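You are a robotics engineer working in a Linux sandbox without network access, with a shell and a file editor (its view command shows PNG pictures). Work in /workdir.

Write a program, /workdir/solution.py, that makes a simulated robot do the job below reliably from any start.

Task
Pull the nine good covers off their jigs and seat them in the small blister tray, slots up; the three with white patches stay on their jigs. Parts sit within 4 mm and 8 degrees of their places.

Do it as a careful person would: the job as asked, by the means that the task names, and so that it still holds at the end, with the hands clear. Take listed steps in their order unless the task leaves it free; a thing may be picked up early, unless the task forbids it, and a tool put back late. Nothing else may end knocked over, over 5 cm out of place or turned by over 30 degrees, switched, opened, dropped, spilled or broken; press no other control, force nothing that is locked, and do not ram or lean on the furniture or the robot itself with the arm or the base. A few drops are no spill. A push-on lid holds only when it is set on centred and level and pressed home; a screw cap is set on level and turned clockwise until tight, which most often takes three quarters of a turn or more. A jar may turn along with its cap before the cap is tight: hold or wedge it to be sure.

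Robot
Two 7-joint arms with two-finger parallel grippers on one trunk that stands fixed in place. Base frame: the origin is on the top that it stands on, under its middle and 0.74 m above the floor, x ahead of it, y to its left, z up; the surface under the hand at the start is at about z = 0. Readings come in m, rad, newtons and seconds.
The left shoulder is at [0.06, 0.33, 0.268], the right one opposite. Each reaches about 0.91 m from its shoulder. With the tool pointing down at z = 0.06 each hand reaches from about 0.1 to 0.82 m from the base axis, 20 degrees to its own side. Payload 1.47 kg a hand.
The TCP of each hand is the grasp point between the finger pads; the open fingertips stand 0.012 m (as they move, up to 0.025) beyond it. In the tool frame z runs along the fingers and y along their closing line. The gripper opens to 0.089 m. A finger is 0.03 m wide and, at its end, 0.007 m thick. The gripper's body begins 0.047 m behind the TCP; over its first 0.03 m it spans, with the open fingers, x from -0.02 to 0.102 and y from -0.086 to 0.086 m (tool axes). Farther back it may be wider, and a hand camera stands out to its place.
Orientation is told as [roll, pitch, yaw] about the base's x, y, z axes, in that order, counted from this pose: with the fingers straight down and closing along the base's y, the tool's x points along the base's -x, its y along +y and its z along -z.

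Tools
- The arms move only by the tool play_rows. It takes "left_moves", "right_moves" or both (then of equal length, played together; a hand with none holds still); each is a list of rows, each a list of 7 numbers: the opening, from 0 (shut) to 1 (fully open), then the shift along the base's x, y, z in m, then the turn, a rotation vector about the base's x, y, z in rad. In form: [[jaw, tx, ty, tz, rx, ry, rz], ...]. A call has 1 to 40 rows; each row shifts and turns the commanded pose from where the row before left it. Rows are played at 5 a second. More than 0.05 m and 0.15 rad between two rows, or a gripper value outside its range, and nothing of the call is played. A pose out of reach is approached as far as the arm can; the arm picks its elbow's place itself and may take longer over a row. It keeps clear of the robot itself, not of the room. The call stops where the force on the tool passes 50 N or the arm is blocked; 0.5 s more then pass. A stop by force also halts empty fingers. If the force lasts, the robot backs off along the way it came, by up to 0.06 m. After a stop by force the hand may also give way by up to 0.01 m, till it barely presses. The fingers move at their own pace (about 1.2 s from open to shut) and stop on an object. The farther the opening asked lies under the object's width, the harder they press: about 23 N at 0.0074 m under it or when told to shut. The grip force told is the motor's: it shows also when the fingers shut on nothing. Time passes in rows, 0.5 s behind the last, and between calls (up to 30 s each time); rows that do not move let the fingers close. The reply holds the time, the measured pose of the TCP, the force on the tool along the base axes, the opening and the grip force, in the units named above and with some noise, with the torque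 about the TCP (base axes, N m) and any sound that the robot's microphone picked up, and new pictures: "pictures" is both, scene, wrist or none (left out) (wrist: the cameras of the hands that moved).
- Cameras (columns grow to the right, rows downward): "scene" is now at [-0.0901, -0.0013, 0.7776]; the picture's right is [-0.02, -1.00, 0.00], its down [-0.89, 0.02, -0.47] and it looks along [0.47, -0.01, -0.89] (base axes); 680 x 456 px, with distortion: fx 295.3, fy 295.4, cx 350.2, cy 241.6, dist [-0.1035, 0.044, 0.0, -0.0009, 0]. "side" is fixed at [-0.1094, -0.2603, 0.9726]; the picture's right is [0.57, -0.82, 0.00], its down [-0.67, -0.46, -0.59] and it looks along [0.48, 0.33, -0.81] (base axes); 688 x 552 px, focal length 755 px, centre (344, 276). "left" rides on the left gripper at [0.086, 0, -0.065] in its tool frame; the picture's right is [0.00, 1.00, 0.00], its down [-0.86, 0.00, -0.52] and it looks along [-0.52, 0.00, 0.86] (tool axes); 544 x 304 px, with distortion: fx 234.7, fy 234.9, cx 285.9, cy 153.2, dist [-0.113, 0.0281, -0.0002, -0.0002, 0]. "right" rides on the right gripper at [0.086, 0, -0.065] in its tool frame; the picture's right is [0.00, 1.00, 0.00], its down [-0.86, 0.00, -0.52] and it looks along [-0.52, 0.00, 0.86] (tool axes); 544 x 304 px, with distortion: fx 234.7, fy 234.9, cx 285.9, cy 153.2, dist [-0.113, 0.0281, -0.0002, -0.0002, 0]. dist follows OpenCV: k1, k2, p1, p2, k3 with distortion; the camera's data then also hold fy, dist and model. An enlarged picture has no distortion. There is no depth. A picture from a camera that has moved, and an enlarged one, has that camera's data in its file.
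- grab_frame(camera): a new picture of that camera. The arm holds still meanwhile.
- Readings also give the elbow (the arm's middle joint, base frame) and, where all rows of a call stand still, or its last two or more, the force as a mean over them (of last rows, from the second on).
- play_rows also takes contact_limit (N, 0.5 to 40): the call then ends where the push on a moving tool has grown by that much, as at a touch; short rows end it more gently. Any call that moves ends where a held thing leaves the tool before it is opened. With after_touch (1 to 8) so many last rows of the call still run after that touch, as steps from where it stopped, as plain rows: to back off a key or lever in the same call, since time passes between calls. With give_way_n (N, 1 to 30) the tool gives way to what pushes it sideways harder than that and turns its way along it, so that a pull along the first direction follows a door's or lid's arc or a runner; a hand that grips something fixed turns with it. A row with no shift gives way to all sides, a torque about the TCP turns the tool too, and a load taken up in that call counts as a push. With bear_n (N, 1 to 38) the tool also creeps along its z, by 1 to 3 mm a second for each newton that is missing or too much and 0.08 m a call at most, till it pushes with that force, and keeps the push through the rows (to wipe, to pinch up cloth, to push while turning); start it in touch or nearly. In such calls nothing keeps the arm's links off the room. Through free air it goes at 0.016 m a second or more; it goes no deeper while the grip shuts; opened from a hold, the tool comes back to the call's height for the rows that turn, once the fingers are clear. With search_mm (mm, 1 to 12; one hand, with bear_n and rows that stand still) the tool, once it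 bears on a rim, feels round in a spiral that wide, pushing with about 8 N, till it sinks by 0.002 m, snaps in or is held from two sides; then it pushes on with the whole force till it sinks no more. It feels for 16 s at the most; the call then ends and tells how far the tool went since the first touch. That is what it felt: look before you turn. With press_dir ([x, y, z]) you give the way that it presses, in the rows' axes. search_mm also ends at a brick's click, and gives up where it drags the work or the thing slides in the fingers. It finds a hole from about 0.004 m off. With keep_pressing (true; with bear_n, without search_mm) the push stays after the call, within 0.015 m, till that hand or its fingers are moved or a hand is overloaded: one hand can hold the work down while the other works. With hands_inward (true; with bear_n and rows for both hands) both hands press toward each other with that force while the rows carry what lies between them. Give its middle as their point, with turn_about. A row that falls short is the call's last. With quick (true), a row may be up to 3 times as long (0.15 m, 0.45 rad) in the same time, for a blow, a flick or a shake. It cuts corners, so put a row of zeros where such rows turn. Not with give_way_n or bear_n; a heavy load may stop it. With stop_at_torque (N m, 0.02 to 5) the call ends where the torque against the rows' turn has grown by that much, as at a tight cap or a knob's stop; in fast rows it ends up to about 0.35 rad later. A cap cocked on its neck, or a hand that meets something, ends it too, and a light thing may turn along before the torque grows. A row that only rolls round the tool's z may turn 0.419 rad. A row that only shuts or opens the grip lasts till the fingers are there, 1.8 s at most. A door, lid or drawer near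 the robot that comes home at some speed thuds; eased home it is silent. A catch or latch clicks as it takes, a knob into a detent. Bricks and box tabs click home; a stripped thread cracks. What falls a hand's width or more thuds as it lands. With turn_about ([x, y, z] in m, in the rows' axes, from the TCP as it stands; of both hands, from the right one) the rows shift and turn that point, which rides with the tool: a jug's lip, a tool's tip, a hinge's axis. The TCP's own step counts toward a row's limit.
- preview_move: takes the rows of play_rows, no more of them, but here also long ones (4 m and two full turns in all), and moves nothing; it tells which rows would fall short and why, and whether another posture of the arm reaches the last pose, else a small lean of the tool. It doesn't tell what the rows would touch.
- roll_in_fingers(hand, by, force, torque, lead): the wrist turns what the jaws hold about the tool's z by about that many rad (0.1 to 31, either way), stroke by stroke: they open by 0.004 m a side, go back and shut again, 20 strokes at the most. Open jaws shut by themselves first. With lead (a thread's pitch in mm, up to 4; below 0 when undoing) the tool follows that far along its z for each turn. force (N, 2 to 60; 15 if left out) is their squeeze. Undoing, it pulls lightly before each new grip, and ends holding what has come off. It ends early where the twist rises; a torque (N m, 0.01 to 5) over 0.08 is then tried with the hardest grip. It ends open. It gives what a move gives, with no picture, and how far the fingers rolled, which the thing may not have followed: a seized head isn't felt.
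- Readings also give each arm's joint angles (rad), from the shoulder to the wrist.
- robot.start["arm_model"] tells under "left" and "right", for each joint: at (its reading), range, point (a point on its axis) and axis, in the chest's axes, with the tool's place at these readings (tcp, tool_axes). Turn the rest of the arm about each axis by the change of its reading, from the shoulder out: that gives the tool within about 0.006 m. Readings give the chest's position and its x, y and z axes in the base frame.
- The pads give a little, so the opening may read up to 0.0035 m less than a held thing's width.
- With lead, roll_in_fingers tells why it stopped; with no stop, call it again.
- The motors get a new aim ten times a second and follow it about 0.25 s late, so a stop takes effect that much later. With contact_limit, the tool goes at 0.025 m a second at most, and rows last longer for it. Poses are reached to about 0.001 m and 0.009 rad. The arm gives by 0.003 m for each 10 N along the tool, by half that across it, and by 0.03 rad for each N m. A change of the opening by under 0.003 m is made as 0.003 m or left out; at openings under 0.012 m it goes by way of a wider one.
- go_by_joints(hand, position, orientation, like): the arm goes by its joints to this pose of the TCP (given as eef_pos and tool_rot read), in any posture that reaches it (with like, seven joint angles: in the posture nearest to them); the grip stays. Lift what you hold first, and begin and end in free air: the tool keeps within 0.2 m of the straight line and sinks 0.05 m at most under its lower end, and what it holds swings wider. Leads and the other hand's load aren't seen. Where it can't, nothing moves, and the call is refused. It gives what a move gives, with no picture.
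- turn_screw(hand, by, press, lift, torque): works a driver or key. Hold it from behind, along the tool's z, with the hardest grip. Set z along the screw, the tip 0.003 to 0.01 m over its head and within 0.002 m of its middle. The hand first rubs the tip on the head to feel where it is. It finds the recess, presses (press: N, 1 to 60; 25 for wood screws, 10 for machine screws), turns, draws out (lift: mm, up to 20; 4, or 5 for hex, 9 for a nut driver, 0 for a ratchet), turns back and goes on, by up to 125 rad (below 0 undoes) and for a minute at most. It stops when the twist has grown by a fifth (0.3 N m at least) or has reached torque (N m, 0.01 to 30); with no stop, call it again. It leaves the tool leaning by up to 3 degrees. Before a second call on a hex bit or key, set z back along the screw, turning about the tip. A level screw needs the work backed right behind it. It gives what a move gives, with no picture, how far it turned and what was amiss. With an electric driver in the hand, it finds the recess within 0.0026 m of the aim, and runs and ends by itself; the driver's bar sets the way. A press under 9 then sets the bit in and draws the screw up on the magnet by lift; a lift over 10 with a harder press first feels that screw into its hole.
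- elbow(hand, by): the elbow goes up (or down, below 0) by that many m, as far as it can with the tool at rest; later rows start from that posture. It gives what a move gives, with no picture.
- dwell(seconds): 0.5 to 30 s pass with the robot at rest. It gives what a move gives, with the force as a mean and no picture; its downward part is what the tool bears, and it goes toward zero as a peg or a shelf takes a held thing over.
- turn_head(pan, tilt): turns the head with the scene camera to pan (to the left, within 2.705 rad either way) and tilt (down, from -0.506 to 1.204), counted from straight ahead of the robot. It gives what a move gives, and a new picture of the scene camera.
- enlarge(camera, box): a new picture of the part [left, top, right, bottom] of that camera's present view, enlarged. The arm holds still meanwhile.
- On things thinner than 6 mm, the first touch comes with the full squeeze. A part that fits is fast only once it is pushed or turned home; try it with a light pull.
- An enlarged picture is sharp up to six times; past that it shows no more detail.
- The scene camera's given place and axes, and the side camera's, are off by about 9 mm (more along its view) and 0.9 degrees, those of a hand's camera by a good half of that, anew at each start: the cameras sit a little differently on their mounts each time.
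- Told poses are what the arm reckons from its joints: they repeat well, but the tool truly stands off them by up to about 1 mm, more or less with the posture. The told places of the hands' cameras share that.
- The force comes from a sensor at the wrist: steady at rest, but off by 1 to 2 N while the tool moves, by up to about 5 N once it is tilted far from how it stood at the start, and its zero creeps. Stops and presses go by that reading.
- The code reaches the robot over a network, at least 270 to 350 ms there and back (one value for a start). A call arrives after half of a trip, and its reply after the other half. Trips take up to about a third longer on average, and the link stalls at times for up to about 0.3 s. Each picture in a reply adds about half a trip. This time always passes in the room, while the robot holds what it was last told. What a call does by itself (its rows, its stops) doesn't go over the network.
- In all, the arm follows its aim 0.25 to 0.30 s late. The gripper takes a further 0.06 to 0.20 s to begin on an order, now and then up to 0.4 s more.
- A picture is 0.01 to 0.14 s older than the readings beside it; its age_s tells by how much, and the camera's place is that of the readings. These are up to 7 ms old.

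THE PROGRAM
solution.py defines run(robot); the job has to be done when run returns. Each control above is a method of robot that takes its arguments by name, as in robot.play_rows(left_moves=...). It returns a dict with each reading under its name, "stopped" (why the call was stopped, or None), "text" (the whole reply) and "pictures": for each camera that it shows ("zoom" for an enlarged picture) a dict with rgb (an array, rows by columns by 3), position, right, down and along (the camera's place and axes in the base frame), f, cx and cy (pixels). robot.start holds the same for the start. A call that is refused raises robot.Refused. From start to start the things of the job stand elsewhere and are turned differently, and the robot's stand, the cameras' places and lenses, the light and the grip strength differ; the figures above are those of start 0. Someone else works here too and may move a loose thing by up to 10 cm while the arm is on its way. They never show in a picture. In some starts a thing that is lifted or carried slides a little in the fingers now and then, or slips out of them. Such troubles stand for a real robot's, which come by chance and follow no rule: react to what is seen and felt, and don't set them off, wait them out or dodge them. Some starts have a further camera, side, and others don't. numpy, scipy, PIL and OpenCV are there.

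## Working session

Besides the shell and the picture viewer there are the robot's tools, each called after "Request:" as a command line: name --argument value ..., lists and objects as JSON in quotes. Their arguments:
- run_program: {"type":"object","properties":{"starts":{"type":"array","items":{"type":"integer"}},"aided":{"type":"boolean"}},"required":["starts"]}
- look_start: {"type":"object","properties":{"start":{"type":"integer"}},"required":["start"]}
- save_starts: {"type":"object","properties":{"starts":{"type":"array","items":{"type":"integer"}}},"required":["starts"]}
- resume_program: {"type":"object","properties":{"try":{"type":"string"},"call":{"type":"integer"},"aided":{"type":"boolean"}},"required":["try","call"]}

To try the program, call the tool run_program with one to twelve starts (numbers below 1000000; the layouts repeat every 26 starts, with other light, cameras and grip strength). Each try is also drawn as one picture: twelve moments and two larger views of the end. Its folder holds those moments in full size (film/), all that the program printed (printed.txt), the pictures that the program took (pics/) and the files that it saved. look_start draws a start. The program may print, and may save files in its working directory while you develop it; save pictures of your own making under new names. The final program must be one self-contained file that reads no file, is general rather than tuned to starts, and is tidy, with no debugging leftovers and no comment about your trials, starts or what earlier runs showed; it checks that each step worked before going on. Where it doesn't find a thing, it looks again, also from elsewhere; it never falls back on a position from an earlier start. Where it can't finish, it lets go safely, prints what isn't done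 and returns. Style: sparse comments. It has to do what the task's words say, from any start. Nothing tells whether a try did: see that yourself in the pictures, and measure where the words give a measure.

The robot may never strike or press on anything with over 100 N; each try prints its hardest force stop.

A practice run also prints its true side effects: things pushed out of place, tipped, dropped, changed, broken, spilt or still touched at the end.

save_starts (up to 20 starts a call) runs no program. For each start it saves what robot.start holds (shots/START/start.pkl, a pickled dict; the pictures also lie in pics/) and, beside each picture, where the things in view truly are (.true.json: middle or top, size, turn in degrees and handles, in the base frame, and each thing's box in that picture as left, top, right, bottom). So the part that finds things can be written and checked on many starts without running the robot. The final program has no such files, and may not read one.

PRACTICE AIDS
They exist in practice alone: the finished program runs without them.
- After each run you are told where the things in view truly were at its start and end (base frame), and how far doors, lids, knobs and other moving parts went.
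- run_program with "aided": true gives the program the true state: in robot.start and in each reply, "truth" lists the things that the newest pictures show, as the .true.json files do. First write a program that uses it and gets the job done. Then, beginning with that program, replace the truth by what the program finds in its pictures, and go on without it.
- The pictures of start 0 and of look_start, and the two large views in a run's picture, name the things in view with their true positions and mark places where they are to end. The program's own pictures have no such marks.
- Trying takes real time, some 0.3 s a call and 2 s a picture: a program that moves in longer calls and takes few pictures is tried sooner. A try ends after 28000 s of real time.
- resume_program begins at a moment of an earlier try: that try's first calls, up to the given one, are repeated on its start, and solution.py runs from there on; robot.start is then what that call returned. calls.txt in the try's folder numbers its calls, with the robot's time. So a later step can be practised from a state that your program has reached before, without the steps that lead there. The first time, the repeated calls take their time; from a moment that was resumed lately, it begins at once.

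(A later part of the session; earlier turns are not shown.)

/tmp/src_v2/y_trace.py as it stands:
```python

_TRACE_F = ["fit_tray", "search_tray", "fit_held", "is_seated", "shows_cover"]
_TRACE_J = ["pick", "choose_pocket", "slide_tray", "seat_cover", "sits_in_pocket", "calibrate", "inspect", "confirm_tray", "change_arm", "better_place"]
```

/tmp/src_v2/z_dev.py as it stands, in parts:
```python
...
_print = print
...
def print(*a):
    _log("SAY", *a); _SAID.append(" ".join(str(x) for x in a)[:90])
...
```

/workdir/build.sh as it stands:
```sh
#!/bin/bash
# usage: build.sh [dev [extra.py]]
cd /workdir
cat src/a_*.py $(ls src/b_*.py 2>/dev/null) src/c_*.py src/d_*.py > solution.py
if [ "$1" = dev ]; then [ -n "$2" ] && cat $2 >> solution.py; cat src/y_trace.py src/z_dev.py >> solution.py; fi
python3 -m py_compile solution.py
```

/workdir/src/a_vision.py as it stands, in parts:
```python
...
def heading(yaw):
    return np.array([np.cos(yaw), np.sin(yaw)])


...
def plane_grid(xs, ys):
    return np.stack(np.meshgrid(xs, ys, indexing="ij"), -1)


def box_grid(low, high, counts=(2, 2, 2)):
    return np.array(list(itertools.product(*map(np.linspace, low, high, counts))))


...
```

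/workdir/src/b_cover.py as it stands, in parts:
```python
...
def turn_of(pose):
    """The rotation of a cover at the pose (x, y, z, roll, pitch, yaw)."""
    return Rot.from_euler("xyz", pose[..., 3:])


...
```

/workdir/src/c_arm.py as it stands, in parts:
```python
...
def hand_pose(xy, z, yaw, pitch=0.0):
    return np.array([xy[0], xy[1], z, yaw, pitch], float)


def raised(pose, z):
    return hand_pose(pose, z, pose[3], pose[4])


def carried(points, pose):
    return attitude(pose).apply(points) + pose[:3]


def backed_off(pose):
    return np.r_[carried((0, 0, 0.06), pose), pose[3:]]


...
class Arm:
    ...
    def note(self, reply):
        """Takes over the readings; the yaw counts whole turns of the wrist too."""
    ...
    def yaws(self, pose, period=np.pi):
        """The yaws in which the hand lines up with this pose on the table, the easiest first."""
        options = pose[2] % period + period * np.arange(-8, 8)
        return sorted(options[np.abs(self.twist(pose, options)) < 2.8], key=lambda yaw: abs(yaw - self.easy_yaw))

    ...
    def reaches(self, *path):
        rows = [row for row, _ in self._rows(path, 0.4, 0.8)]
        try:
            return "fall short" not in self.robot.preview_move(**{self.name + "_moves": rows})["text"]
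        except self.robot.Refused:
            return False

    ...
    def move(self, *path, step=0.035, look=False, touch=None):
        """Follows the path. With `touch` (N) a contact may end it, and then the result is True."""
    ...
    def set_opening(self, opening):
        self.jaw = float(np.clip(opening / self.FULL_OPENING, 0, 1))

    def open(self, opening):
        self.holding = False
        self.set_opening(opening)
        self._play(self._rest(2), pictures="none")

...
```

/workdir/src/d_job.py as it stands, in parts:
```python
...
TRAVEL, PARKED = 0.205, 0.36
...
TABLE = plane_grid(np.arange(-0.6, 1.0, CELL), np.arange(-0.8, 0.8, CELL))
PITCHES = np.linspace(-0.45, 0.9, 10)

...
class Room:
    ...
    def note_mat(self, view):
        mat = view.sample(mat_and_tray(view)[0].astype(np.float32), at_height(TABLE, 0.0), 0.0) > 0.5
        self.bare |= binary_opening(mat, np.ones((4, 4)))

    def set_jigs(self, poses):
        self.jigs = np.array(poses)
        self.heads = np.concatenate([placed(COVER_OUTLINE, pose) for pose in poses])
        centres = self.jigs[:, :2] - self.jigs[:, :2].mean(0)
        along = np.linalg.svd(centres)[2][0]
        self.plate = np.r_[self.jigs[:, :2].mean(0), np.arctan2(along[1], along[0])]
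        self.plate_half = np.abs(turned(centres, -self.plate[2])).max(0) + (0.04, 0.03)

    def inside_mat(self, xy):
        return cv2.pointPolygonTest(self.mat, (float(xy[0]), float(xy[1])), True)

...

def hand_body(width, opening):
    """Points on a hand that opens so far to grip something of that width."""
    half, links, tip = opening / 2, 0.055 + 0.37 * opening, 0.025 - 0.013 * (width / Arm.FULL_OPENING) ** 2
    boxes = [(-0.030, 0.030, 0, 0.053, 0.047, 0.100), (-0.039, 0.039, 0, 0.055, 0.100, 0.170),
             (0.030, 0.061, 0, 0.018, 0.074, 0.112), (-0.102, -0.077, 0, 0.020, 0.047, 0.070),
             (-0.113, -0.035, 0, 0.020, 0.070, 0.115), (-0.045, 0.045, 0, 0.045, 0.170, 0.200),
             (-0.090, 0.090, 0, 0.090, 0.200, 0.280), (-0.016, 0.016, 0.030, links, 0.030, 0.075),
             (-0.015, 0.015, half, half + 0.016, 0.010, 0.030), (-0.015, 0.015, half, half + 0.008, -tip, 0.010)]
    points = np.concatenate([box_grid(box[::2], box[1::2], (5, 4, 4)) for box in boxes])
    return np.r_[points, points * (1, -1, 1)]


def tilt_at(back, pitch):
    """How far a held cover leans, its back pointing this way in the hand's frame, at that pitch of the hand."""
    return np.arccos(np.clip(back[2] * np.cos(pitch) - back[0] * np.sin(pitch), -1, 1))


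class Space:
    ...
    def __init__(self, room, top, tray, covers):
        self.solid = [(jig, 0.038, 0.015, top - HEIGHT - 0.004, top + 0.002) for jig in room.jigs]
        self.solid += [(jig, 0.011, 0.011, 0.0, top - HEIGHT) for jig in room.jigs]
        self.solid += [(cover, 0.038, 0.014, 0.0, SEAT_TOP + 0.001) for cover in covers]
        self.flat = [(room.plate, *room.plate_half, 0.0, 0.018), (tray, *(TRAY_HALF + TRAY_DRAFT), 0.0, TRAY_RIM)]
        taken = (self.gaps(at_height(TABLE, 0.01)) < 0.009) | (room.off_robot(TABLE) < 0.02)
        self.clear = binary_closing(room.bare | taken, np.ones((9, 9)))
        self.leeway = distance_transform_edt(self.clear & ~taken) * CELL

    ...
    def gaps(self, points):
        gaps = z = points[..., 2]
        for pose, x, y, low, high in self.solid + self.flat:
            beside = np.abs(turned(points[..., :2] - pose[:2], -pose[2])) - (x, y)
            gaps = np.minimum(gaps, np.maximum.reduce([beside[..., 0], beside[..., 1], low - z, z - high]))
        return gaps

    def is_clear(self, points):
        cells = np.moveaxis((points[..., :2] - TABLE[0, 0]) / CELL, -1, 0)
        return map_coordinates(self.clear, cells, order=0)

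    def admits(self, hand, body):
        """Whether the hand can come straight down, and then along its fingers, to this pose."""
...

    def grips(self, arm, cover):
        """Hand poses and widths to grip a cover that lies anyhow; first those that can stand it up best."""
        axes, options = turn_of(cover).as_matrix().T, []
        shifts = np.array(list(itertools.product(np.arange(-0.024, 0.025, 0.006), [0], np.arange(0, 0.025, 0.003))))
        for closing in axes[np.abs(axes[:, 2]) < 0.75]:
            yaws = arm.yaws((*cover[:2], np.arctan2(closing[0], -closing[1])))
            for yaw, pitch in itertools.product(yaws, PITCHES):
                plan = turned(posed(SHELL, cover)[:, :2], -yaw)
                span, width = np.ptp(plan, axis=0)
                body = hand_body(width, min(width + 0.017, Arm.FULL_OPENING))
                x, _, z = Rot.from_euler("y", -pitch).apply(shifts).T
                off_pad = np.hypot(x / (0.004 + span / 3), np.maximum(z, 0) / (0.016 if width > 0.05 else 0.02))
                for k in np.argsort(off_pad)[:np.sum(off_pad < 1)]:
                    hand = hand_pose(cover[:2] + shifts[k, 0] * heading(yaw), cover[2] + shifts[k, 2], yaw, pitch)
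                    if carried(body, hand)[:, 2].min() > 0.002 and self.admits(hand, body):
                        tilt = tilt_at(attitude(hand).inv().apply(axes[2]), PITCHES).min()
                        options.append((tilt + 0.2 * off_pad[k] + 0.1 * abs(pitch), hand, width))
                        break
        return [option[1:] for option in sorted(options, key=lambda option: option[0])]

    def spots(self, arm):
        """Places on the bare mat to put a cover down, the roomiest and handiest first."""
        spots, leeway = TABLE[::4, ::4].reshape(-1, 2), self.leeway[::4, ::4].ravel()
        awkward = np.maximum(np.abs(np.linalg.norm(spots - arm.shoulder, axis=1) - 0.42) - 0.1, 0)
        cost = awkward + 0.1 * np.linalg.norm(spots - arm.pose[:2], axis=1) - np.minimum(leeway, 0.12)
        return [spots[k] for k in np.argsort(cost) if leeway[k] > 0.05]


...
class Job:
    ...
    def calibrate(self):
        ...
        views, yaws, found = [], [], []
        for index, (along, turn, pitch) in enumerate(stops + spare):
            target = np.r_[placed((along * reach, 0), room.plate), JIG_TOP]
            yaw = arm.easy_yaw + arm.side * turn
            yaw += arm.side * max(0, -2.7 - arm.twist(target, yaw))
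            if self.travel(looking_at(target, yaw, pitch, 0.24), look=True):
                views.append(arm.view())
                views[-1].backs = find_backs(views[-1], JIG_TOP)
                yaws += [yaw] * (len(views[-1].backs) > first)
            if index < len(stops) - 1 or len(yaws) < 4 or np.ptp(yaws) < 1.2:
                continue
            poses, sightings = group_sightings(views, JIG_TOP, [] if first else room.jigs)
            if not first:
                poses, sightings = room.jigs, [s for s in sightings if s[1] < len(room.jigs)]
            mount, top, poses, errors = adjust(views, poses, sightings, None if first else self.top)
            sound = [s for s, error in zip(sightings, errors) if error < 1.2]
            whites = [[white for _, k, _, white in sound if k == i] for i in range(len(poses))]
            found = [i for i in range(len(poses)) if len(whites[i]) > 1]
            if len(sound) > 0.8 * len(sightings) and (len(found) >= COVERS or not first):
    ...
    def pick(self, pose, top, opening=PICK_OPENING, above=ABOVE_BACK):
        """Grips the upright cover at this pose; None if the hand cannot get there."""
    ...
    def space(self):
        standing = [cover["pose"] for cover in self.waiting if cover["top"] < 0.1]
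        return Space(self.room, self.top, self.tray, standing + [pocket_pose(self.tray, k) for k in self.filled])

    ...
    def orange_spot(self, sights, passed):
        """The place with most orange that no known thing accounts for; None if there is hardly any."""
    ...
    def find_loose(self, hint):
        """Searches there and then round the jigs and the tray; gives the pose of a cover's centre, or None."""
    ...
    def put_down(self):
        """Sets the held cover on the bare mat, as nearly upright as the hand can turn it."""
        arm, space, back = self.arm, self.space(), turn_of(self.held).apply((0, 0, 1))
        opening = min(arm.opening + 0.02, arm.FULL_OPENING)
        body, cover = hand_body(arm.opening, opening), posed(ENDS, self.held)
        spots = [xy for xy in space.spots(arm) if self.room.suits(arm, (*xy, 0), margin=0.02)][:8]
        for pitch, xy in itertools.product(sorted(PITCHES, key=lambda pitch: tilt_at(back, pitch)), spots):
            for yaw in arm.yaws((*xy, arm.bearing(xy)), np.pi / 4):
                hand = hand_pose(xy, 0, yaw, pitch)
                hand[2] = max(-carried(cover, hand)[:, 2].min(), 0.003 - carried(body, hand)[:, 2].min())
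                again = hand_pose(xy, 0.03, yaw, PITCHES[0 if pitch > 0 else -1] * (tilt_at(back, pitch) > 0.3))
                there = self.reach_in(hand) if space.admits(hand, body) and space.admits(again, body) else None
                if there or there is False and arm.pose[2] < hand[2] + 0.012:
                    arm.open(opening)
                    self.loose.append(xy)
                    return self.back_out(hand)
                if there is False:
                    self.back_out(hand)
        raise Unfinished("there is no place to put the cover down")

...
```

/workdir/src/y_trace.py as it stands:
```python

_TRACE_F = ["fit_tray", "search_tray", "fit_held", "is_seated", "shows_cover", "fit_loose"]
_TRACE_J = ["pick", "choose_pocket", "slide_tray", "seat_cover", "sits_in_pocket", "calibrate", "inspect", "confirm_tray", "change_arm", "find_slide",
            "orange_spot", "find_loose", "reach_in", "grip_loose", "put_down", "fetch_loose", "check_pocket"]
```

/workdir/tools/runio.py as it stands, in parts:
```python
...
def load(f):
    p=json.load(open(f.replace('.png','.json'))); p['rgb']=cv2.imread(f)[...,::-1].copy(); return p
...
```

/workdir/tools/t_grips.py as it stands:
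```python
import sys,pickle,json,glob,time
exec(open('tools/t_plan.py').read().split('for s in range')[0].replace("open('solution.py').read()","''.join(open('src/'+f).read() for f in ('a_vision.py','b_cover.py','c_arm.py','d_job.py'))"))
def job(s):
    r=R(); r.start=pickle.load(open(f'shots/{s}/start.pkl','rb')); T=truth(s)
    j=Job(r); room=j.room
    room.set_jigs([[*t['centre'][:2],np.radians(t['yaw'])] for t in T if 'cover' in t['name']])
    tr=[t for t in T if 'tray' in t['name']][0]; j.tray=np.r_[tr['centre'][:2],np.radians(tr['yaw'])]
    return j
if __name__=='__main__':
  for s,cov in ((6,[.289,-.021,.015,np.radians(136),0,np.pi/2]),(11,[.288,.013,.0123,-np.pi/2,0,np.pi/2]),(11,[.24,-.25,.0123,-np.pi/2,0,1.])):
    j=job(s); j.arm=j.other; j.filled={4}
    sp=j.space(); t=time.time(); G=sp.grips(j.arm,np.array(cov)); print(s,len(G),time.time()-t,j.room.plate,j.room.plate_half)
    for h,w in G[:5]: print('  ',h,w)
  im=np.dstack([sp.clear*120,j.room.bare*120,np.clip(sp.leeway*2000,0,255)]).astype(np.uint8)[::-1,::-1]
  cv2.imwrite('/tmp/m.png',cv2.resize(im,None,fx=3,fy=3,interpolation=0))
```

View /tmp/m.png

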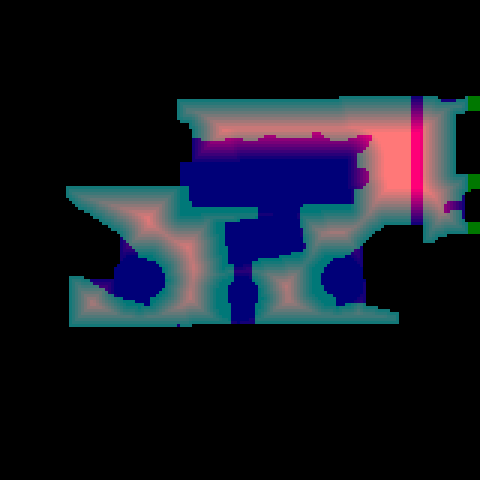

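```bash
cd /workdir && python3 - <<'EOF'
s=open('src/d_job.py').read()
a=s.index('        centres = self.jigs'); b=s.index('\n    def inside_mat')
s=s[:a]+'''        centre, size, angle = cv2.minAreaRect(np.float32(self.jigs[:, :2]))
        self.plate = np.r_[centre, np.radians(angle + 90 * (size[1] > size[0])) % np.pi]
        self.plate_half = np.sort(size)[::-1] / 2 + (0.04, 0.028)
'''+s[b:]
s=s.replace("distance_transform_edt(self.clear & ~taken)","distance_transform_edt(room.bare & ~taken)")
s=s.replace('''                yaws += [yaw] * (len(views[-1].backs) > first)
''','''                yaws += [yaw] * (len(views[-1].backs) > first)
                room.note_mat(views[-1])
''')
open('src/d_job.py','w').write(s)
EOF
python3 tools/t_grips.py; grep -h "pick(" runs/012_start32/log.txt runs/012_start37/log.txt | cut -c1-70; python3 - <<'EOF'
import json,glob
for f in ('shots/6','shots/11'):
    T={}
    for g in glob.glob(f+'/**/*.true.json',recursive=True):
        j=json.load(open(g)); j=j if isinstance(j,list) else j.get('things',j)
        for t in j: T[(t['name'],tuple(t['centre']))]=t
    print(sorted((t['centre'][:2],t['yaw']) for t in T.values() if 'cover' in t['name']))
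    print([(t['name'],t['centre'],t.get('size')) for t in T.values() if 'cover' not in t['name']][:4])
EOF
```

```text
6 0 0.6199615001678467 [ 0.37  -0.15   1.571] [0.26  0.068]
11 0 0.23209428787231445 [ 0.37  -0.1    1.571] [0.26  0.068]
11 19 0.29978322982788086 [ 0.37  -0.1    1.571] [0.26  0.068]
   [ 0.24  -0.25   0.024 -0.571 -0.45 ] 0.07200000000000005
   [ 0.24  -0.25   0.024 -3.712  0.9  ] 0.07200000000000004
   [ 0.24  -0.25   0.024 -0.571 -0.3  ] 0.07200000000000005
   [ 0.24  -0.25   0.024 -3.712  0.75 ] 0.07200000000000004
   [ 0.24  -0.25   0.021 -0.571 -0.15 ] 0.07200000000000005
   48.0 pick([ 0.3304 -0.1059 -1.4834], 0.1413) -> True
   85.3 pick([ 0.192  -0.1194  1.2551], 0.0350, 0.0330, 0.0090) -> Tru
  103.8 pick([ 0.3303  0.0695 -1.3283], 0.1413) -> True
  124.4 pick([ 0.3302 -0.1939 -1.0301], 0.1413) -> True
  149.2 pick([ 0.4102 -0.0183 -1.4277], 0.1413) -> True
  173.4 pick([ 0.4101 -0.1061 -1.1141], 0.1413) -> True
  197.8 pick([0.4103 0.0694 1.2607], 0.1413) -> True
  225.2 pick([ 0.4103 -0.2817  1.0404], 0.1413) -> True
  252.1 pick([ 0.3306 -0.3696  1.097 ], 0.1413) -> True
  278.1 pick([ 0.4099 -0.3695 -1.2782], 0.1413) -> True
  313.1 pick([ 0.1734 -0.041   1.2558], 0.0350, 0.0330, 0.0090) -> Tru
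   45.4 pick([ 0.33   -0.0557 -1.4807], 0.1387) -> True
   71.8 pick([ 0.196  -0.0722  1.727 ], 0.0350, 0.0330, 0.0090) -> Tru
   90.2 pick([ 0.33   -0.1438 -1.0274], 0.1387) -> True
  137.1 pick([ 0.3299  0.1201 -1.3212], 0.1387) -> True
  177.3 pick([ 0.41   -0.0557 -1.1174], 0.1387) -> True
  224.4 pick([ 0.4099  0.0323 -1.4323], 0.1387) -> True
  256.2 pick([0.41   0.1202 1.2566], 0.1387) -> True
  304.7 pick([ 0.4104 -0.2317  1.0466], 0.1387) -> True
  353.3 pick([ 0.3306 -0.3197  1.103 ], 0.1387) -> True
  419.0 pick([ 0.4104 -0.3196 -1.2787], 0.1387) -> True
  444.5 pick([ 0.1686 -0.0205  1.7317], 0.0350, 0.0330, 0.0090) -> Tru
[([0.33, -0.37], -117.0), ([0.33, -0.194], -59.0), ([0.33, -0.106], -85.0), ([0.33, -0.018], -112.0), ([0.33, 0.07], -76.0), ([0.41, -0.37], -73.0), ([0.41, -0.282], -120.0), ([0.41, -0.194], -96.0), ([0.41, -0.106], -64.0), ([0.41, -0.018], -82.0), ([0.41, 0.07], -108.0)]
[('small blister tray', [0.192, -0.12, 0.008], [0.258, 0.133, 0.015]), ('trial jig', [0.41, -0.106, 0.086], [0.066, 0.02, 0.1]), ('trial jig', [0.41, -0.018, 0.086], [0.066, 0.02, 0.1]), ('trial jig', [0.33, -0.106, 0.086], [0.066, 0.02, 0.1])]
[([0.33, -0.32], -117.0), ([0.33, -0.144], -59.0), ([0.33, -0.056], -85.0), ([0.33, 0.032], -112.0), ([0.33, 0.12], -76.0), ([0.41, -0.32], -73.0), ([0.41, -0.232], -120.0), ([0.41, -0.144], -96.0), ([0.41, -0.056], -64.0), ([0.41, 0.032], -82.0), ([0.41, 0.12], -108.0)]
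[('small blister tray', [0.196, -0.072, 0.008], [0.258, 0.133, 0.015]), ('trial jig', [0.41, -0.056, 0.086], [0.066, 0.02, 0.1]), ('trial jig', [0.41, 0.032, 0.086], [0.066, 0.02, 0.1]), ('trial jig', [0.33, -0.056, 0.086], [0.066, 0.02, 0.1])]
```

```bash
cd /workdir && cat > tools/t_grips2.py <<'EOF'
exec(open('tools/t_grips.py').read().split("if __name__")[0])
parts='body upper backbox cam1 cam2 wrist j6 links fing tip'.split()
for s,cov in ((6,[.289,-.021,.015]),(11,[.288,.013,.0123])):
    j=job(s); j.arm=j.other; j.filled={4}; sp=j.space(); body=hand_body(.072,.089)
    for yaw in (0,-np.pi):
      for pitch in list(np.arange(-.6,1.1,.15)):
        if (yaw==0)!=(pitch<0.01): continue
        best=[]
        for sh in (0,.006,.012,.018):
          for up in (.009,.012,.015,.018):
            h=hand_pose((cov[0]-sh,cov[1]),cov[2]+up,yaw,pitch); out=backed_off(h); w=[]
            for i,pose in enumerate([*np.linspace(h, out, 3, endpoint=False), *np.linspace(out, raised(out, TRAVEL), 6)]):
                P=carried(body,pose); g=sp.gaps(P); k=g.argmin(); cl=sp.is_clear(P[P[:,2]<.3]).all()
                w.append((round(g[k],4),parts[k%800//80],i,P[k].round(3).tolist(),bool(cl)))
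            best.append((min(w),sh,up,all(x[4] for x in w)))
        print(s,yaw.__round__(1),round(pitch,2),max(b for b in best if b[1]<.013))
EOF
python3 tools/t_grips2.py | sed 's/np.float64//g'
```

```text
6 0 -0.6 (((-0.0008), 'cam1', 0, [0.178, -0.021, 0.014], True), 0, 0.018, True)
6 0 -0.45 (((-0.0033), 'tip', 0, [0.277, -0.066, 0.012], True), 0.006, 0.018, True)
6 0 -0.3 (((-0.0075), 'backbox', 0, [0.313, -0.039, 0.122], True), 0.012, 0.018, True)
6 0 -0.15 (((-0.0132), 'backbox', 0, [0.324, -0.033, 0.128], True), 0.012, 0.018, True)
6 0 0.0 (((-0.0141), 'backbox', 1, [0.33, -0.015, 0.124], True), 0.012, 0.015, True)
6 -3.1 0.15 (((-0.0129), 'cam2', 0, [0.337, -0.001, 0.128], True), 0.012, 0.018, True)
6 -3.1 0.3 (((-0.0126), 'cam1', 1, [0.338, -0.001, 0.128], True), 0, 0.012, True)
6 -3.1 0.45 (((-0.0144), 'cam1', 0, [0.334, -0.008, 0.118], True), 0.006, 0.018, True)
6 -3.1 0.6 (((-0.0141), 'cam1', 0, [0.325, -0.028, 0.119], True), 0.006, 0.018, True)
6 -3.1 0.75 (((-0.0083), 'cam1', 0, [0.315, -0.041, 0.133], True), 0.012, 0.018, True)
6 -3.1 0.9 (((0.0004), 'tip', 0, [0.281, -0.066, 0.011], True), 0.012, 0.018, True)
6 -3.1 1.05 (((0.0019), 'backbox', 0, [0.194, -0.021, 0.017], True), 0, 0.018, True)
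11 0 -0.6 (((-0.0035), 'cam1', 0, [0.177, 0.013, 0.011], True), 0, 0.018, True)
11 0 -0.45 (((0.0025), 'backbox', 0, [0.299, 0.001, 0.123], True), 0.012, 0.018, True)
11 0 -0.3 (((-0.006), 'backbox', 0, [0.312, 0.007, 0.11], True), 0.012, 0.009, True)
11 0 -0.15 (((-0.014), 'backbox', 1, [0.328, 0.025, 0.123], True), 0.006, 0.009, True)
11 0 0.0 (((-0.0141), 'backbox', 1, [0.326, 0.019, 0.124], True), 0, 0.018, True)
11 -3.1 0.15 (((-0.0101), 'cam2', 1, [0.336, 0.033, 0.121], True), 0.012, 0.009, True)
11 -3.1 0.3 (((-0.0093), 'cam2', 0, [0.319, 0.013, 0.113], True), 0, 0.018, True)
11 -3.1 0.45 (((-0.0142), 'cam1', 1, [0.322, 0.013, 0.127], True), 0.012, 0.018, True)
11 -3.1 0.6 (((-0.0142), 'cam1', 0, [0.324, 0.02, 0.123], True), 0.012, 0.012, True)
11 -3.1 0.75 (((-0.0082), 'cam1', 0, [0.314, 0.006, 0.13], True), 0.012, 0.018, True)
11 -3.1 0.9 (((0.0008), 'cam1', 0, [0.303, 0.006, 0.139], True), 0.012, 0.018, True)
11 -3.1 1.05 (((-0.0008), 'backbox', 0, [0.193, 0.013, 0.014], True), 0, 0.018, True)
```

```bash
cd /workdir && cat > /tmp/x_touch.py <<'EOF'

def run(robot):
    job = Job(robot)
    arm = job.other
    arm.move(hand_pose((0.30, -0.2), 0.3, -np.pi / 2))
    xy = np.array([0.24, -0.2])
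    out = []
    for op, pitch in ((.089, 0), (.072, 0), (.045, 0), (.0245, 0), (.072, .45), (.072, -.45), (.072, .9), (.089, 1.05), (.089, 1.2), (.089, 1.35), (.089, -.6), (.089, -.75), (.089, -.9)):
        arm.set_opening(op)
        yaw = -np.pi / 2 if pitch <= 0 else -np.pi / 2
        xy = np.array([0.245, -0.16]) if abs(pitch) > .5 else np.array([0.26, -0.16])
        top = 0.045 if -0.5 < pitch < 1.1 else 0.08
        for yaw in (-np.pi / 2, -np.pi / 2 - .3, -np.pi/2 + .2):
            hi, lo = hand_pose(xy, 0.2, yaw, pitch), hand_pose(xy, 0.0, yaw, pitch)
            if arm.reaches(raised(arm.pose, .2), hi, raised(lo, 0.02)): break
        else:
            out.append("%.3f %.2f unreachable" % (op, pitch)); continue
        if pitch != arm.pose[4].round(2) and abs(pitch - arm.pose[4]) > .05: arm.move(raised(arm.pose, .2), hi)
        elif arm.pose[2] > .21: arm.move(hi)
        arm.move(raised(hi, top), step=.005, touch=3)
        t = arm.move(lo, step=0.001, touch=2)
        r = robot.dwell(seconds=0.5); arm.note(r)
        out.append("%.3f %.2f z=%.4f pitch=%.3f F=%s" % (arm.opening, pitch, arm.pose[2], arm.pose[4], r["right_force"]))
        arm.move(raised(arm.pose, arm.pose[2] + .03))
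    arm.move(raised(arm.pose, .25))
    _print("\n".join(out))
EOF
./build.sh dev /tmp/x_touch.py
```

```text
(no output)
```

Request:
run_program --starts '[0]' --aided true

```text
start 0: the program ran to its end; ended at 259 s after 82 calls; force stops 0; side effects: none; picture: runs/015_start0/film.png
truly, at the start (base frame, m): small blister tray middle [0.187, 0.054, 0.008], turned -80.0 degrees; good cover middle [0.38, 0.27, 0.124], turned -76.0 degrees; good cover middle [0.38, 0.094, 0.124], turned -85.0 degrees; good cover middle [0.38, 0.006, 0.124], turned -59.0 degrees; good cover middle [0.38, -0.17, 0.124], turned -117.0 degrees; good cover middle [0.46, 0.27, 0.124], turned -108.0 degrees; good cover middle [0.46, 0.182, 0.124], turned -82.0 degrees; good cover middle [0.46, 0.094, 0.124], turned -64.0 degrees; good cover middle [0.46, -0.082, 0.124], turned -120.0 degrees; good cover middle [0.46, -0.17, 0.124], turned -73.0 degrees; patchy cover middle [0.38, 0.182, 0.124], turned -112.0 degrees; patchy cover middle [0.38, -0.082, 0.124], turned -99.0 degrees; trial jig middle [0.46, 0.182, 0.086], turned -82.0 degrees; trial jig middle [0.38, 0.182, 0.086], turned -112.0 degrees; trial jig middle [0.38, -0.082, 0.086], turned -99.0 degrees; trial jig middle [0.46, 0.27, 0.086], turned -108.0 degrees
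truly, at the end (base frame, m): small blister tray middle [0.187, 0.053, 0.008], turned -80.0 degrees; good cover middle [0.38, 0.27, 0.124], turned -76.0 degrees; good cover middle [0.38, 0.094, 0.124], turned -85.0 degrees; good cover middle [0.38, 0.006, 0.124], turned -59.0 degrees; good cover middle [0.38, -0.17, 0.124], turned -117.0 degrees; good cover middle [0.46, 0.27, 0.124], turned -108.0 degrees; good cover middle [0.46, 0.182, 0.124], turned -82.0 degrees; good cover middle [0.46, 0.094, 0.124], turned -64.0 degrees; good cover middle [0.46, -0.082, 0.124], turned -120.0 degrees; good cover middle [0.46, -0.17, 0.124], turned -73.0 degrees; patchy cover middle [0.38, 0.182, 0.124], turned -112.0 degrees; trial jig middle [0.46, 0.182, 0.086], turned -82.0 degrees; trial jig middle [0.38, 0.182, 0.086], turned -112.0 degrees; trial jig middle [0.38, -0.17, 0.086], turned -117.0 degrees; patchy cover middle [0.38, -0.082, 0.124], turned -99.0 degrees; trial jig middle [0.46, 0.27, 0.086], turned -108.0 degrees
0.089 0.00 z=0.0127 pitch=0.001 F=[0.1, 0.0, 0.2]
0.072 0.00 z=0.0183 pitch=0.004 F=[0.1, -0.1, 0.8]
0.045 0.00 z=0.0237 pitch=0.003 F=[-0.2, -0.2, 0.1]
0.024 0.00 z=0.0253 pitch=-0.005 F=[-0.1, -0.3, 0.1]
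0.072 0.45 z=0.0230 pitch=0.452 F=[-0.8, 0.2, 0.4]
0.072 -0.45 z=0.0230 pitch=-0.450 F=[1.2, 0.0, 1.0]
0.072 0.90 z=0.0233 pitch=0.901 F=[-1.1, 0.7, 0.5]
0.089 1.05 z=0.0196 pitch=1.051 F=[-0.7, 0.5, 0.9]
0.089 1.20 z=0.0220 pitch=1.199 F=[-0.8, 1.1, 0.5]
0.089 1.35 z=0.0357 pitch=1.346 F=[-0.6, 1.3, 0.5]
0.089 -0.60 z=0.0187 pitch=-0.602 F=[1.2, -0.1, 0.9]
0.089 -0.75 z=0.0211 pitch=-0.748 F=[1.9, -0.4, 1.7]
0.089 -0.90 z=0.0400 pitch=-0.904 F=[2.5, -0.1, 0.5]
```

```bash
cd /workdir && python3 - <<'EOF'
s=open('src/d_job.py').read()
def cut(a,b,new):
    global s
    i=s.index(a); j=s.index(b,i); s=s[:i]+new+s[j:]
s=s.replace("PITCHES = np.linspace(-0.45, 0.9, 10)","PITCHES = np.linspace(-0.7, 1.1, 13)")
cut('def hand_body','def tilt_at','''def fingertip(opening):
    """How far the fingertips stand beyond the grasp point."""
    return 0.0255 - 0.0128 * (opening / Arm.FULL_OPENING) ** 2.8


def hand_body(width, opening):
    """Points on a hand that opens so far to grip something of that width."""
    boxes = [(-0.030, 0.022, 0, 0.053, 0.047, 0.077), (-0.038, 0.038, 0, 0.055, 0.080, 0.170),
             (0.030, 0.056, 0, 0.018, 0.081, 0.112), (-0.080, -0.060, 0, 0.020, 0.052, 0.070),
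             (-0.106, -0.035, 0, 0.020, 0.069, 0.115), (-0.045, 0.045, 0, 0.045, 0.170, 0.200),
             (-0.090, 0.090, 0, 0.090, 0.210, 0.280), (-0.016, 0.016, 0.030, 0.055 + 0.37 * opening, 0.030, 0.075),
             (-0.015, 0.015, opening / 2, opening / 2 + 0.016, 0.010, 0.030)]
    boxes += [(-0.015, 0.015, gap / 2, gap / 2 + 0.007, -fingertip(gap), 0.010) for gap in (width, opening)]
    points = np.concatenate([box_grid(box[::2], box[1::2], (5, 4, 4)) for box in boxes])
    return np.r_[points, points * (1, -1, 1)]


''')
cut('    def grips(','    def spots(','''    def grips(self, arm, cover):
        """Hand poses and widths to grip a cover that lies anyhow; first those that can stand it up best."""
        axes, shell, options = turn_of(cover).as_matrix().T, turn_of(cover).apply(SHELL), []
        along, up = plane_grid(np.arange(-0.025, 0.026, 0.005), np.arange(0.003, 0.03, 0.002)).reshape(-1, 2).T
        for closing in axes[np.abs(axes[:, 2]) < 0.75]:
            for yaw, pitch in itertools.product(arm.yaws((*cover[:2], np.arctan2(closing[0], -closing[1]))), PITCHES):
                turn, shifts = Rot.from_euler("yz", (pitch, yaw)), np.c_[np.outer(along, heading(yaw)), up]
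                (x, y, z), at = turn.inv().apply(shell).T, turn.inv().apply(shifts)
                width = np.ptp(y)
                body = hand_body(width, min(width + 0.015, Arm.FULL_OPENING))
                on_pad = (np.abs(x - at[:, :1]) < 0.014) & (z - at[:, 2:] > 0.002 - fingertip(width))
                bite = np.minimum(on_pad[:, y < y.min() + 0.003].sum(1), on_pad[:, y > y.max() - 0.003].sum(1))
                bite = (bite - 20 * np.abs(along)) * (cover[2] + up + turn.apply(body)[:, 2].min() > 0.002)
                for k in np.argsort(-bite)[:np.sum(bite > 3)]:
                    hand = np.r_[cover[:3] + shifts[k], yaw, pitch]
                    if self.admits(hand, body):
                        tilt = max(tilt_at(turn.inv().apply(axes[2]), PITCHES[1:-1]).min(), 0.1)
                        options.append((tilt + 3 / bite[k] + 0.1 * abs(pitch), hand, width))
                        break
        return [option[1:] for option in sorted(options, key=lambda option: option[0])]

''')
s=s.replace("width + 0.017","width + 0.015").replace("opening = min(arm.opening + 0.02,","opening = min(arm.opening + 0.015,")
open('src/d_job.py','w').write(s)
EOF
python3 tools/t_grips.py
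```

```text
6 4 3.014096260070801 [ 0.37  -0.15   1.571] [0.26  0.068]
   [ 0.289 -0.021  0.036  0.    -0.7  ] 0.07200000000000001
   [ 0.289 -0.021  0.032 -3.142  0.95 ] 0.07200000000000001
   [ 0.289 -0.021  0.042 -3.142  1.1  ] 0.07200000000000001
   [ 0.289 -0.021  0.036  0.    -0.55 ] 0.07200000000000001
11 5 1.8635756969451904 [ 0.37  -0.1    1.571] [0.26  0.068]
   [ 0.283  0.013  0.029  0.    -0.55 ] 0.072
   [ 0.283  0.013  0.025 -3.142  0.95 ] 0.072
   [ 0.278  0.013  0.033  0.    -0.4  ] 0.072
   [ 0.278  0.013  0.027 -3.142  0.8  ] 0.072
   [ 0.288  0.013  0.033  0.    -0.7  ] 0.072
11 26 1.2561521530151367 [ 0.37  -0.1    1.571] [0.26  0.068]
   [ 0.236 -0.247  0.027 -0.571 -0.55 ] 0.07199999999999998
   [ 0.236 -0.247  0.025 -0.571 -0.4  ] 0.072
   [ 0.232 -0.245  0.029 -0.571 -0.7  ] 0.072
   [ 0.244 -0.253  0.025 -3.712  0.95 ] 0.072
   [ 0.24  -0.25   0.027 -3.712  0.8  ] 0.07200000000000001
```

```bash
cd /workdir && ./build.sh dev /tmp/x_drop.py
```

```text
(no output)
```

Request:
run_program --starts '[0,32,44]' --aided true

```text
start 0: the program ran to its end; ended at 2332 s after 1021 calls; force stops 1, the hardest at 50 N; side effects: none; picture: runs/016_start0/film.png
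truly, at the start (base frame, m): small blister tray middle [0.187, 0.054, 0.008], turned -80.0 degrees; good cover middle [0.38, 0.27, 0.124], turned -76.0 degrees; good cover middle [0.38, 0.094, 0.124], turned -85.0 degrees; good cover middle [0.38, 0.006, 0.124], turned -59.0 degrees; good cover middle [0.38, -0.17, 0.124], turned -117.0 degrees; good cover middle [0.46, 0.27, 0.124], turned -108.0 degrees; good cover middle [0.46, 0.182, 0.124], turned -82.0 degrees; good cover middle [0.46, 0.094, 0.124], turned -64.0 degrees; good cover middle [0.46, -0.082, 0.124], turned -120.0 degrees; good cover middle [0.46, -0.17, 0.124], turned -73.0 degrees; patchy cover middle [0.38, 0.182, 0.124], turned -112.0 degrees; patchy cover middle [0.38, -0.082, 0.124], turned -99.0 degrees; trial jig middle [0.46, 0.182, 0.086], turned -82.0 degrees; trial jig middle [0.38, 0.182, 0.086], turned -112.0 degrees; trial jig middle [0.38, -0.082, 0.086], turned -99.0 degrees; trial jig middle [0.46, 0.27, 0.086], turned -108.0 degrees
truly, at the end (base frame, m): small blister tray middle [0.193, 0.03, 0.008], turned -79.0 degrees; good cover middle [0.22, 0.119, 0.02], turned -79.0 degrees; good cover middle [0.246, -0.023, 0.05], turned -169.0 degrees; good cover middle [0.193, 0.031, 0.02], turned -79.0 degrees; good cover middle [0.351, 0.444, 0.041], turned -26.0 degrees; good cover middle [0.178, 0.11, 0.02], turned -79.0 degrees; good cover middle [0.239, 0.605, 0.016], turned 101.0 degrees; good cover middle [0.25, -0.04, 0.02], turned -79.0 degrees; good cover middle [0.356, 0.441, 0.016], turned -26.0 degrees; good cover middle [0.208, -0.05, 0.02], turned -78.0 degrees; patchy cover middle [0.46, 0.006, 0.124], turned -96.0 degrees; trial jig middle [0.38, 0.094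, 0.086], turned -85.0 degrees; trial jig middle [0.38, 0.006, 0.086], turned -59.0 degrees; trial jig middle [0.46, 0.094, 0.086], turned -64.0 degrees; trial jig middle [0.46, 0.006, 0.086], turned -96.0 degrees; patchy cover middle [0.38, 0.182, 0.124], turned -112.0 degrees
harness drop | harness drop | a cover slipped from the fingers | harness drop | the left hand fell short of its aim | the left hand fell short of its aim | a cover slipped from the fingers | harness drop | the left arm was stopped: stopped in row 31 (left hand): the arm was blocked (forearm on s | the left arm was stopped: stopped in row 1 (left hand): the force on the tool passed its l | the left hand fell short of its aim | 4 of 9 covers are seated

start 32: the program ran to its end; ended at 1433 s after 721 calls; force stops 0; side effects: none; picture: runs/016_start32/film.png
truly, at the start (base frame, m): small blister tray middle [0.192, -0.12, 0.008], turned -108.0 degrees; good cover middle [0.33, 0.07, 0.124], turned -76.0 degrees; good cover middle [0.33, -0.106, 0.124], turned -85.0 degrees; good cover middle [0.33, -0.194, 0.124], turned -59.0 degrees; good cover middle [0.33, -0.37, 0.124], turned -117.0 degrees; good cover middle [0.41, 0.07, 0.124], turned -108.0 degrees; good cover middle [0.41, -0.018, 0.124], turned -82.0 degrees; good cover middle [0.41, -0.106, 0.124], turned -64.0 degrees; good cover middle [0.41, -0.282, 0.124], turned -120.0 degrees; good cover middle [0.41, -0.37, 0.124], turned -73.0 degrees; patchy cover middle [0.33, -0.018, 0.124], turned -112.0 degrees; trial jig middle [0.41, -0.106, 0.086], turned -64.0 degrees; trial jig middle [0.41, -0.018, 0.086], turned -82.0 degrees; trial jig middle [0.33, -0.106, 0.086], turned -85.0 degrees;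 trial jig middle [0.33, -0.018, 0.086], turned -112.0 degrees; patchy cover middle [0.41, -0.194, 0.124], turned -96.0 degrees
truly, at the end (base frame, m): small blister tray middle [0.193, -0.117, 0.008], turned -107.0 degrees; good cover middle [0.21, -0.207, 0.02], turned -107.0 degrees; good cover middle [0.129, -0.181, 0.02], turned -107.0 degrees; good cover middle [0.194, -0.118, 0.02], turned -107.0 degrees; good cover middle [0.218, -0.04, 0.02], turned -107.0 degrees; good cover middle [0.154, -0.105, 0.02], turned -108.0 degrees; good cover middle [0.235, -0.129, 0.02], turned -107.0 degrees; good cover middle [0.258, -0.052, 0.02], turned -107.0 degrees; good cover middle [0.17, -0.193, 0.02], turned -107.0 degrees; good cover middle [0.273, -0.344, 0.024], turned 160.0 degrees; patchy cover middle [0.41, -0.194, 0.124], turned -96.0 degrees; trial jig middle [0.33, -0.106, 0.086], turned -85.0 degrees; trial jig middle [0.33, -0.194, 0.086], turned -59.0 degrees; trial jig middle [0.41, -0.106, 0.086], turned -64.0 degrees; trial jig middle [0.41, -0.194, 0.086], turned -96.0 degrees; patchy cover middle [0.33, -0.018, 0.124], turned -112.0 degrees
harness drop | the right hand fell short of its aim | a cover slipped from the fingers | the right arm was stopped: stopped in row 22 (right hand): the arm was blocked (arm near t | harness drop | harness drop | harness drop | harness drop | the right arm was stopped: stopped in row 16 (right hand): the arm was blocked (arm near t | the right hand fell short of its aim | 8 of 9 covers are seated

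start 44: the program ran to its end; ended at 4281 s after 1759 calls; force stops 1, the hardest at 68 N; side effects: none; picture: runs/016_start44/film.png
truly, at the start (base frame, m): small blister tray middle [0.199, -0.045, 0.008], turned 88.0 degrees; good cover middle [0.33, 0.17, 0.124], turned -76.0 degrees; good cover middle [0.33, -0.006, 0.124], turned -85.0 degrees; good cover middle [0.33, -0.094, 0.124], turned -59.0 degrees; good cover middle [0.33, -0.27, 0.124], turned -117.0 degrees; good cover middle [0.41, 0.17, 0.124], turned -108.0 degrees; good cover middle [0.41, 0.082, 0.124], turned -82.0 degrees; good cover middle [0.41, -0.006, 0.124], turned -64.0 degrees; good cover middle [0.41, -0.182, 0.124], turned -120.0 degrees; good cover middle [0.41, -0.27, 0.124], turned -73.0 degrees; trial jig middle [0.41, -0.27, 0.086], turned -73.0 degrees; trial jig middle [0.33, -0.27, 0.086], turned -117.0 degrees; patchy cover middle [0.33, -0.182, 0.124], turned -99.0 degrees; trial jig middle [0.41, -0.182, 0.086], turned -120.0 degrees; trial jig middle [0.33, -0.182, 0.086], turned -99.0 degrees; patchy cover middle [0.41, -0.094, 0.124], turned -96.0 degrees
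truly, at the end (base frame, m): small blister tray middle [0.163, -0.026, 0.008], turned 61.0 degrees; good cover middle [0.087, -0.076, 0.02], turned 61.0 degrees; good cover middle [0.337, -0.048, 0.028], turned -77.0 degrees; good cover middle [0.203, 0.045, 0.02], turned -119.0 degrees; good cover middle [0.541, -0.385, 0.016], turned 36.0 degrees; good cover middle [0.2, -0.046, 0.02], turned -120.0 degrees; good cover middle [0.161, -0.027, 0.02], turned -119.0 degrees; good cover middle [0.16, -0.117, 0.02], turned -120.0 degrees; good cover middle [0.239, 0.024, 0.02], turned -119.0 degrees; good cover middle [0.124, -0.098, 0.02], turned -119.0 degrees; patchy cover middle [0.41, -0.094, 0.124], turned -96.0 degrees; trial jig middle [0.33, -0.006, 0.086], turned -85.0 degrees; trial jig middle [0.41, -0.006, 0.086], turned -64.0 degrees; trial jig middle [0.33, -0.094, 0.086], turned -59.0 degrees; trial jig middle [0.41, -0.094, 0.086], turned -96.0 degrees; patchy cover middle [0.33, 0.082, 0.124], turned -112.0 degrees
harness drop | harness drop | harness drop | a cover slipped from the fingers | a cover slipped from the fingers | the right arm was stopped: stopped in row 8 (right hand): the force on the tool passed its | harness drop | 7 of 9 covers are seated
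```

```bash
cd /workdir && cat > tools/rec.py <<'EOF'
import sys,re,pickle,numpy as np
d=sys.argv[1]; L=open(d+'/log.txt').read().split('\n')
lo,hi=(float(sys.argv[2]),float(sys.argv[3])) if len(sys.argv)>2 else (0,1e9)
nn=0
for l in L:
    try: t=float(l[:7])
    except: print(l[:200]); continue
    if not lo<=t<=hi: continue
    b=l[8:]
    if 'TRUE good' in b:
        m=re.search(r'\[([^\]]*)\] (\S+) tilt (\S+)',b); c=eval(m.group(1)); tilt=float(m.group(3))
        if c[2]>0.06 or (tilt<3 and c[2]==0.02): continue
        print('%.0f'%t,'   T',c,m.group(2),'t',m.group(3)); continue
    if b.startswith('reach_in') and b.endswith('None'): nn+=1; continue
    if b.startswith('fit_loose'):
        r=b.split('->')[1].strip()
        if r!='None': r=np.array(r.strip('[]').split(),float); r='%s %s'%(r[:3].round(3).tolist(),np.degrees(r[3:]).round().tolist())
        print('%.0f'%t,'fit',b.count('Sight'),r); continue
    if re.match(r'(HARNESS|SAY|reach_in|grip_loose|put_down|find_loose.*None|orange_spot.*None|sits_in_pocket|pick.*(False|None)|change_arm)',b) or ('STOP' in b and 'changed by as much' not in b):
        if b.startswith('grip_loose'): b='grip_loose'+b[b.rindex(')')+1:] if '->' in b else b
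        if b.startswith('orange_spot'): b='nospot'
        if 'STOP' in b: b=b[:60]+' '+b[b.index('STOP'):][:150]
        print('%.0f'%t,('(%d unreach) '%nn if nn else '')+re.sub(r'\s+',' ',b)[:215]); nn=0
EOF
python3 tools/rec.py runs/016_start32
```

```text
36 change_arm() -> None
51 HARNESS drop at [ 0.28609558 -0.07632417]
55 SAY harness drop
57    T (0.288, -0.075, 0.022) -101.0 t 169
77 fit 5 [0.288, -0.073, 0.022] [178.0, -9.0, 79.0]
95 reach_in([ 0.2835 -0.072 0.0392 -0.1987 -0.4 ]) -> True
102 grip_loose -> True
117 reach_in RAISED Trouble the right hand fell short of its aim
117 put_down RAISED Trouble the right hand fell short of its aim
117 SAY the right hand fell short of its aim
136    T (0.185, -0.117, 0.04) 76.0 t 152
136 sits_in_pocket(4) -> False
141  #67 r 17 [0.1828, -0.1157, 0.2048] [-0.003, 0.213, -2.92] STOP stopped in row 8 (right hand): the held thing left the tool; the commanded pose is now the measured one
141    T (0.148, -0.09, 0.027) -85.0 t 93
142 SAY a cover slipped from the fingers
151  #72 r 25 [0.1851, -0.2189, 0.2055] [-0.003, 0.047, 1.97] F STOP stopped in row 22 (right hand): the arm was blocked (arm near the robot's body); the commanded pose is now the measured one
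151 SAY the right arm was stopped: stopped in row 22 (right hand): the arm was blocked (arm near the robot's body); the commanded pose is now the measured one
180 fit 6 [0.149, -0.09, 0.028] [94.0, -1.0, 95.0]
202 reach_in([ 0.1486 -0.0902 0.0393 -3.055 -0.25 ]) -> True
209 grip_loose -> True
225 reach_in([ 0.2 0.16 0.0248 -1.8491 1.1 ]) -> True
231 put_down() -> None
234    T (0.202, 0.167, 0.016) -15.0 t 0
255 fit 4 [0.203, 0.167, 0.017] [1.0, 1.0, 164.0]
279 sits_in_pocket(4) -> True
324 sits_in_pocket(0) -> True
344 HARNESS drop at [0.21662581 0.09232441]
348 SAY harness drop
352    T (0.235, 0.181, 0.012) 8.0 t 90
411 fit 11 [0.236, 0.18, 0.013] [90.0, -0.0, 8.0]
440 reach_in([ 0.2354 0.1852 0.0262 -4.5683 -0.55 ]) -> True
446 grip_loose -> True
464 reach_in([ 0.56 -0.32 0.0261 -1.5508 0.95 ]) -> True
470 put_down() -> None
480    T (0.562, -0.309, 0.016) 178.0 t 0
501 fit 3 [0.561, -0.31, 0.018] [-0.0, 1.0, -2.0]
528 sits_in_pocket(1) -> True
554 sits_in_pocket(2) -> True
573 HARNESS drop at [ 0.16092873 -0.04538064]
576 SAY harness drop
579    T (0.096, -0.165, 0.012) -16.0 t 90
629 fit 10 [0.095, -0.164, 0.013] [272.0, -1.0, -15.0]
654 reach_in([ 0.0967 -0.1593 0.0284 -1.8257 -0.55 ]) -> True
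660 grip_loose -> True
675 reach_in([ 0.52 -0.48 0.0259 -2.6714 0.95 ]) -> True
682 put_down() -> None
690    T (0.533, -0.473, 0.016) -63.0 t 0
708 fit 3 [0.533, -0.473, 0.017] [1.0, 1.0, 116.0]
737 sits_in_pocket(3) -> True
764    T (0.189, -0.119, 0.019) -107.0 t 0
764    T (0.172, -0.028, 0.019) -108.0 t 0
764    T (0.211, -0.04, 0.019) -107.0 t 0
764    T (0.236, 0.037, 0.019) -107.0 t 0
764    T (0.148, -0.105, 0.019) -107.0 t 0
764 sits_in_pocket(5) -> True
784 HARNESS drop at [ 0.29896685 -0.23581931]
788 SAY harness drop
840 fit 9 None
864 fit 9 None
911 fit 9 None
932 fit 8 [0.118, -0.258, 0.016] [178.0, -1.0, -13.0]
961 (13 unreach) reach_in([ 0.1177 -0.2579 0.0249 -1.7895 -0.4 ]) -> True
968 grip_loose -> True
985 reach_in([ 0.32 -0.52 0.0247 -2.9873 1.1 ]) -> True
992 put_down() -> None
1002    T (0.327, -0.52, 0.012) -79.0 t 90
1027 fit 5 [0.328, -0.519, 0.012] [90.0, 0.0, 101.0]
1057    T (0.189, -0.118, 0.019) -107.0 t 0
1057    T (0.172, -0.027, 0.019) -108.0 t 0
1057    T (0.197, 0.05, 0.019) -108.0 t 0
1057    T (0.238, 0.037, 0.019) -107.0 t 0
1057 sits_in_pocket(6) -> True
1093    T (0.107, -0.092, 0.019) -107.0 t 0
1093    T (0.132, -0.015, 0.021) -107.0 t 0
1093 sits_in_pocket(7) -> True
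1138 fit 5 [0.328, -0.519, 0.012] [94.0, -1.0, 100.0]
1156 reach_in([ 0.3329 -0.5183 0.0275 -2.969 -0.7 ]) -> True
1163 grip_loose -> True
1178 reach_in([ 0.36 -0.52 0.026 -2.9208 0.95 ]) -> True
1184 put_down() -> None
1193    T (0.376, -0.516, 0.016) -78.0 t 0
1215 fit 5 [0.376, -0.517, 0.018] [6.0, 0.0, 102.0]
1231 HARNESS drop at [ 0.30723027 -0.41075431]
1234 SAY harness drop
1238    T (0.273, -0.344, 0.024) 160.0 t 166
1254  #611 r 34 [0.1716, -0.2615, 0.205] [-0.009, -0.004, 2.732] STOP stopped in row 16 (right hand): the arm was blocked (arm near the robot's body); the commanded pose is now the measured one
1254 SAY the right arm was stopped: stopped in row 16 (right hand): the arm was blocked (arm near the robot's body); the commanded pose is now the measured one
1312 fit 11 [0.274, -0.344, 0.024] [181.0, -14.0, -20.0]
1312 (6 unreach) grip_loose -> None
1343 SAY the right hand fell short of its aim
1389 fit 6 [0.273, -0.344, 0.025] [179.0, 18.0, 158.0]
1389 (6 unreach) grip_loose -> None
1433 SAY 8 of 9 covers are seated
```

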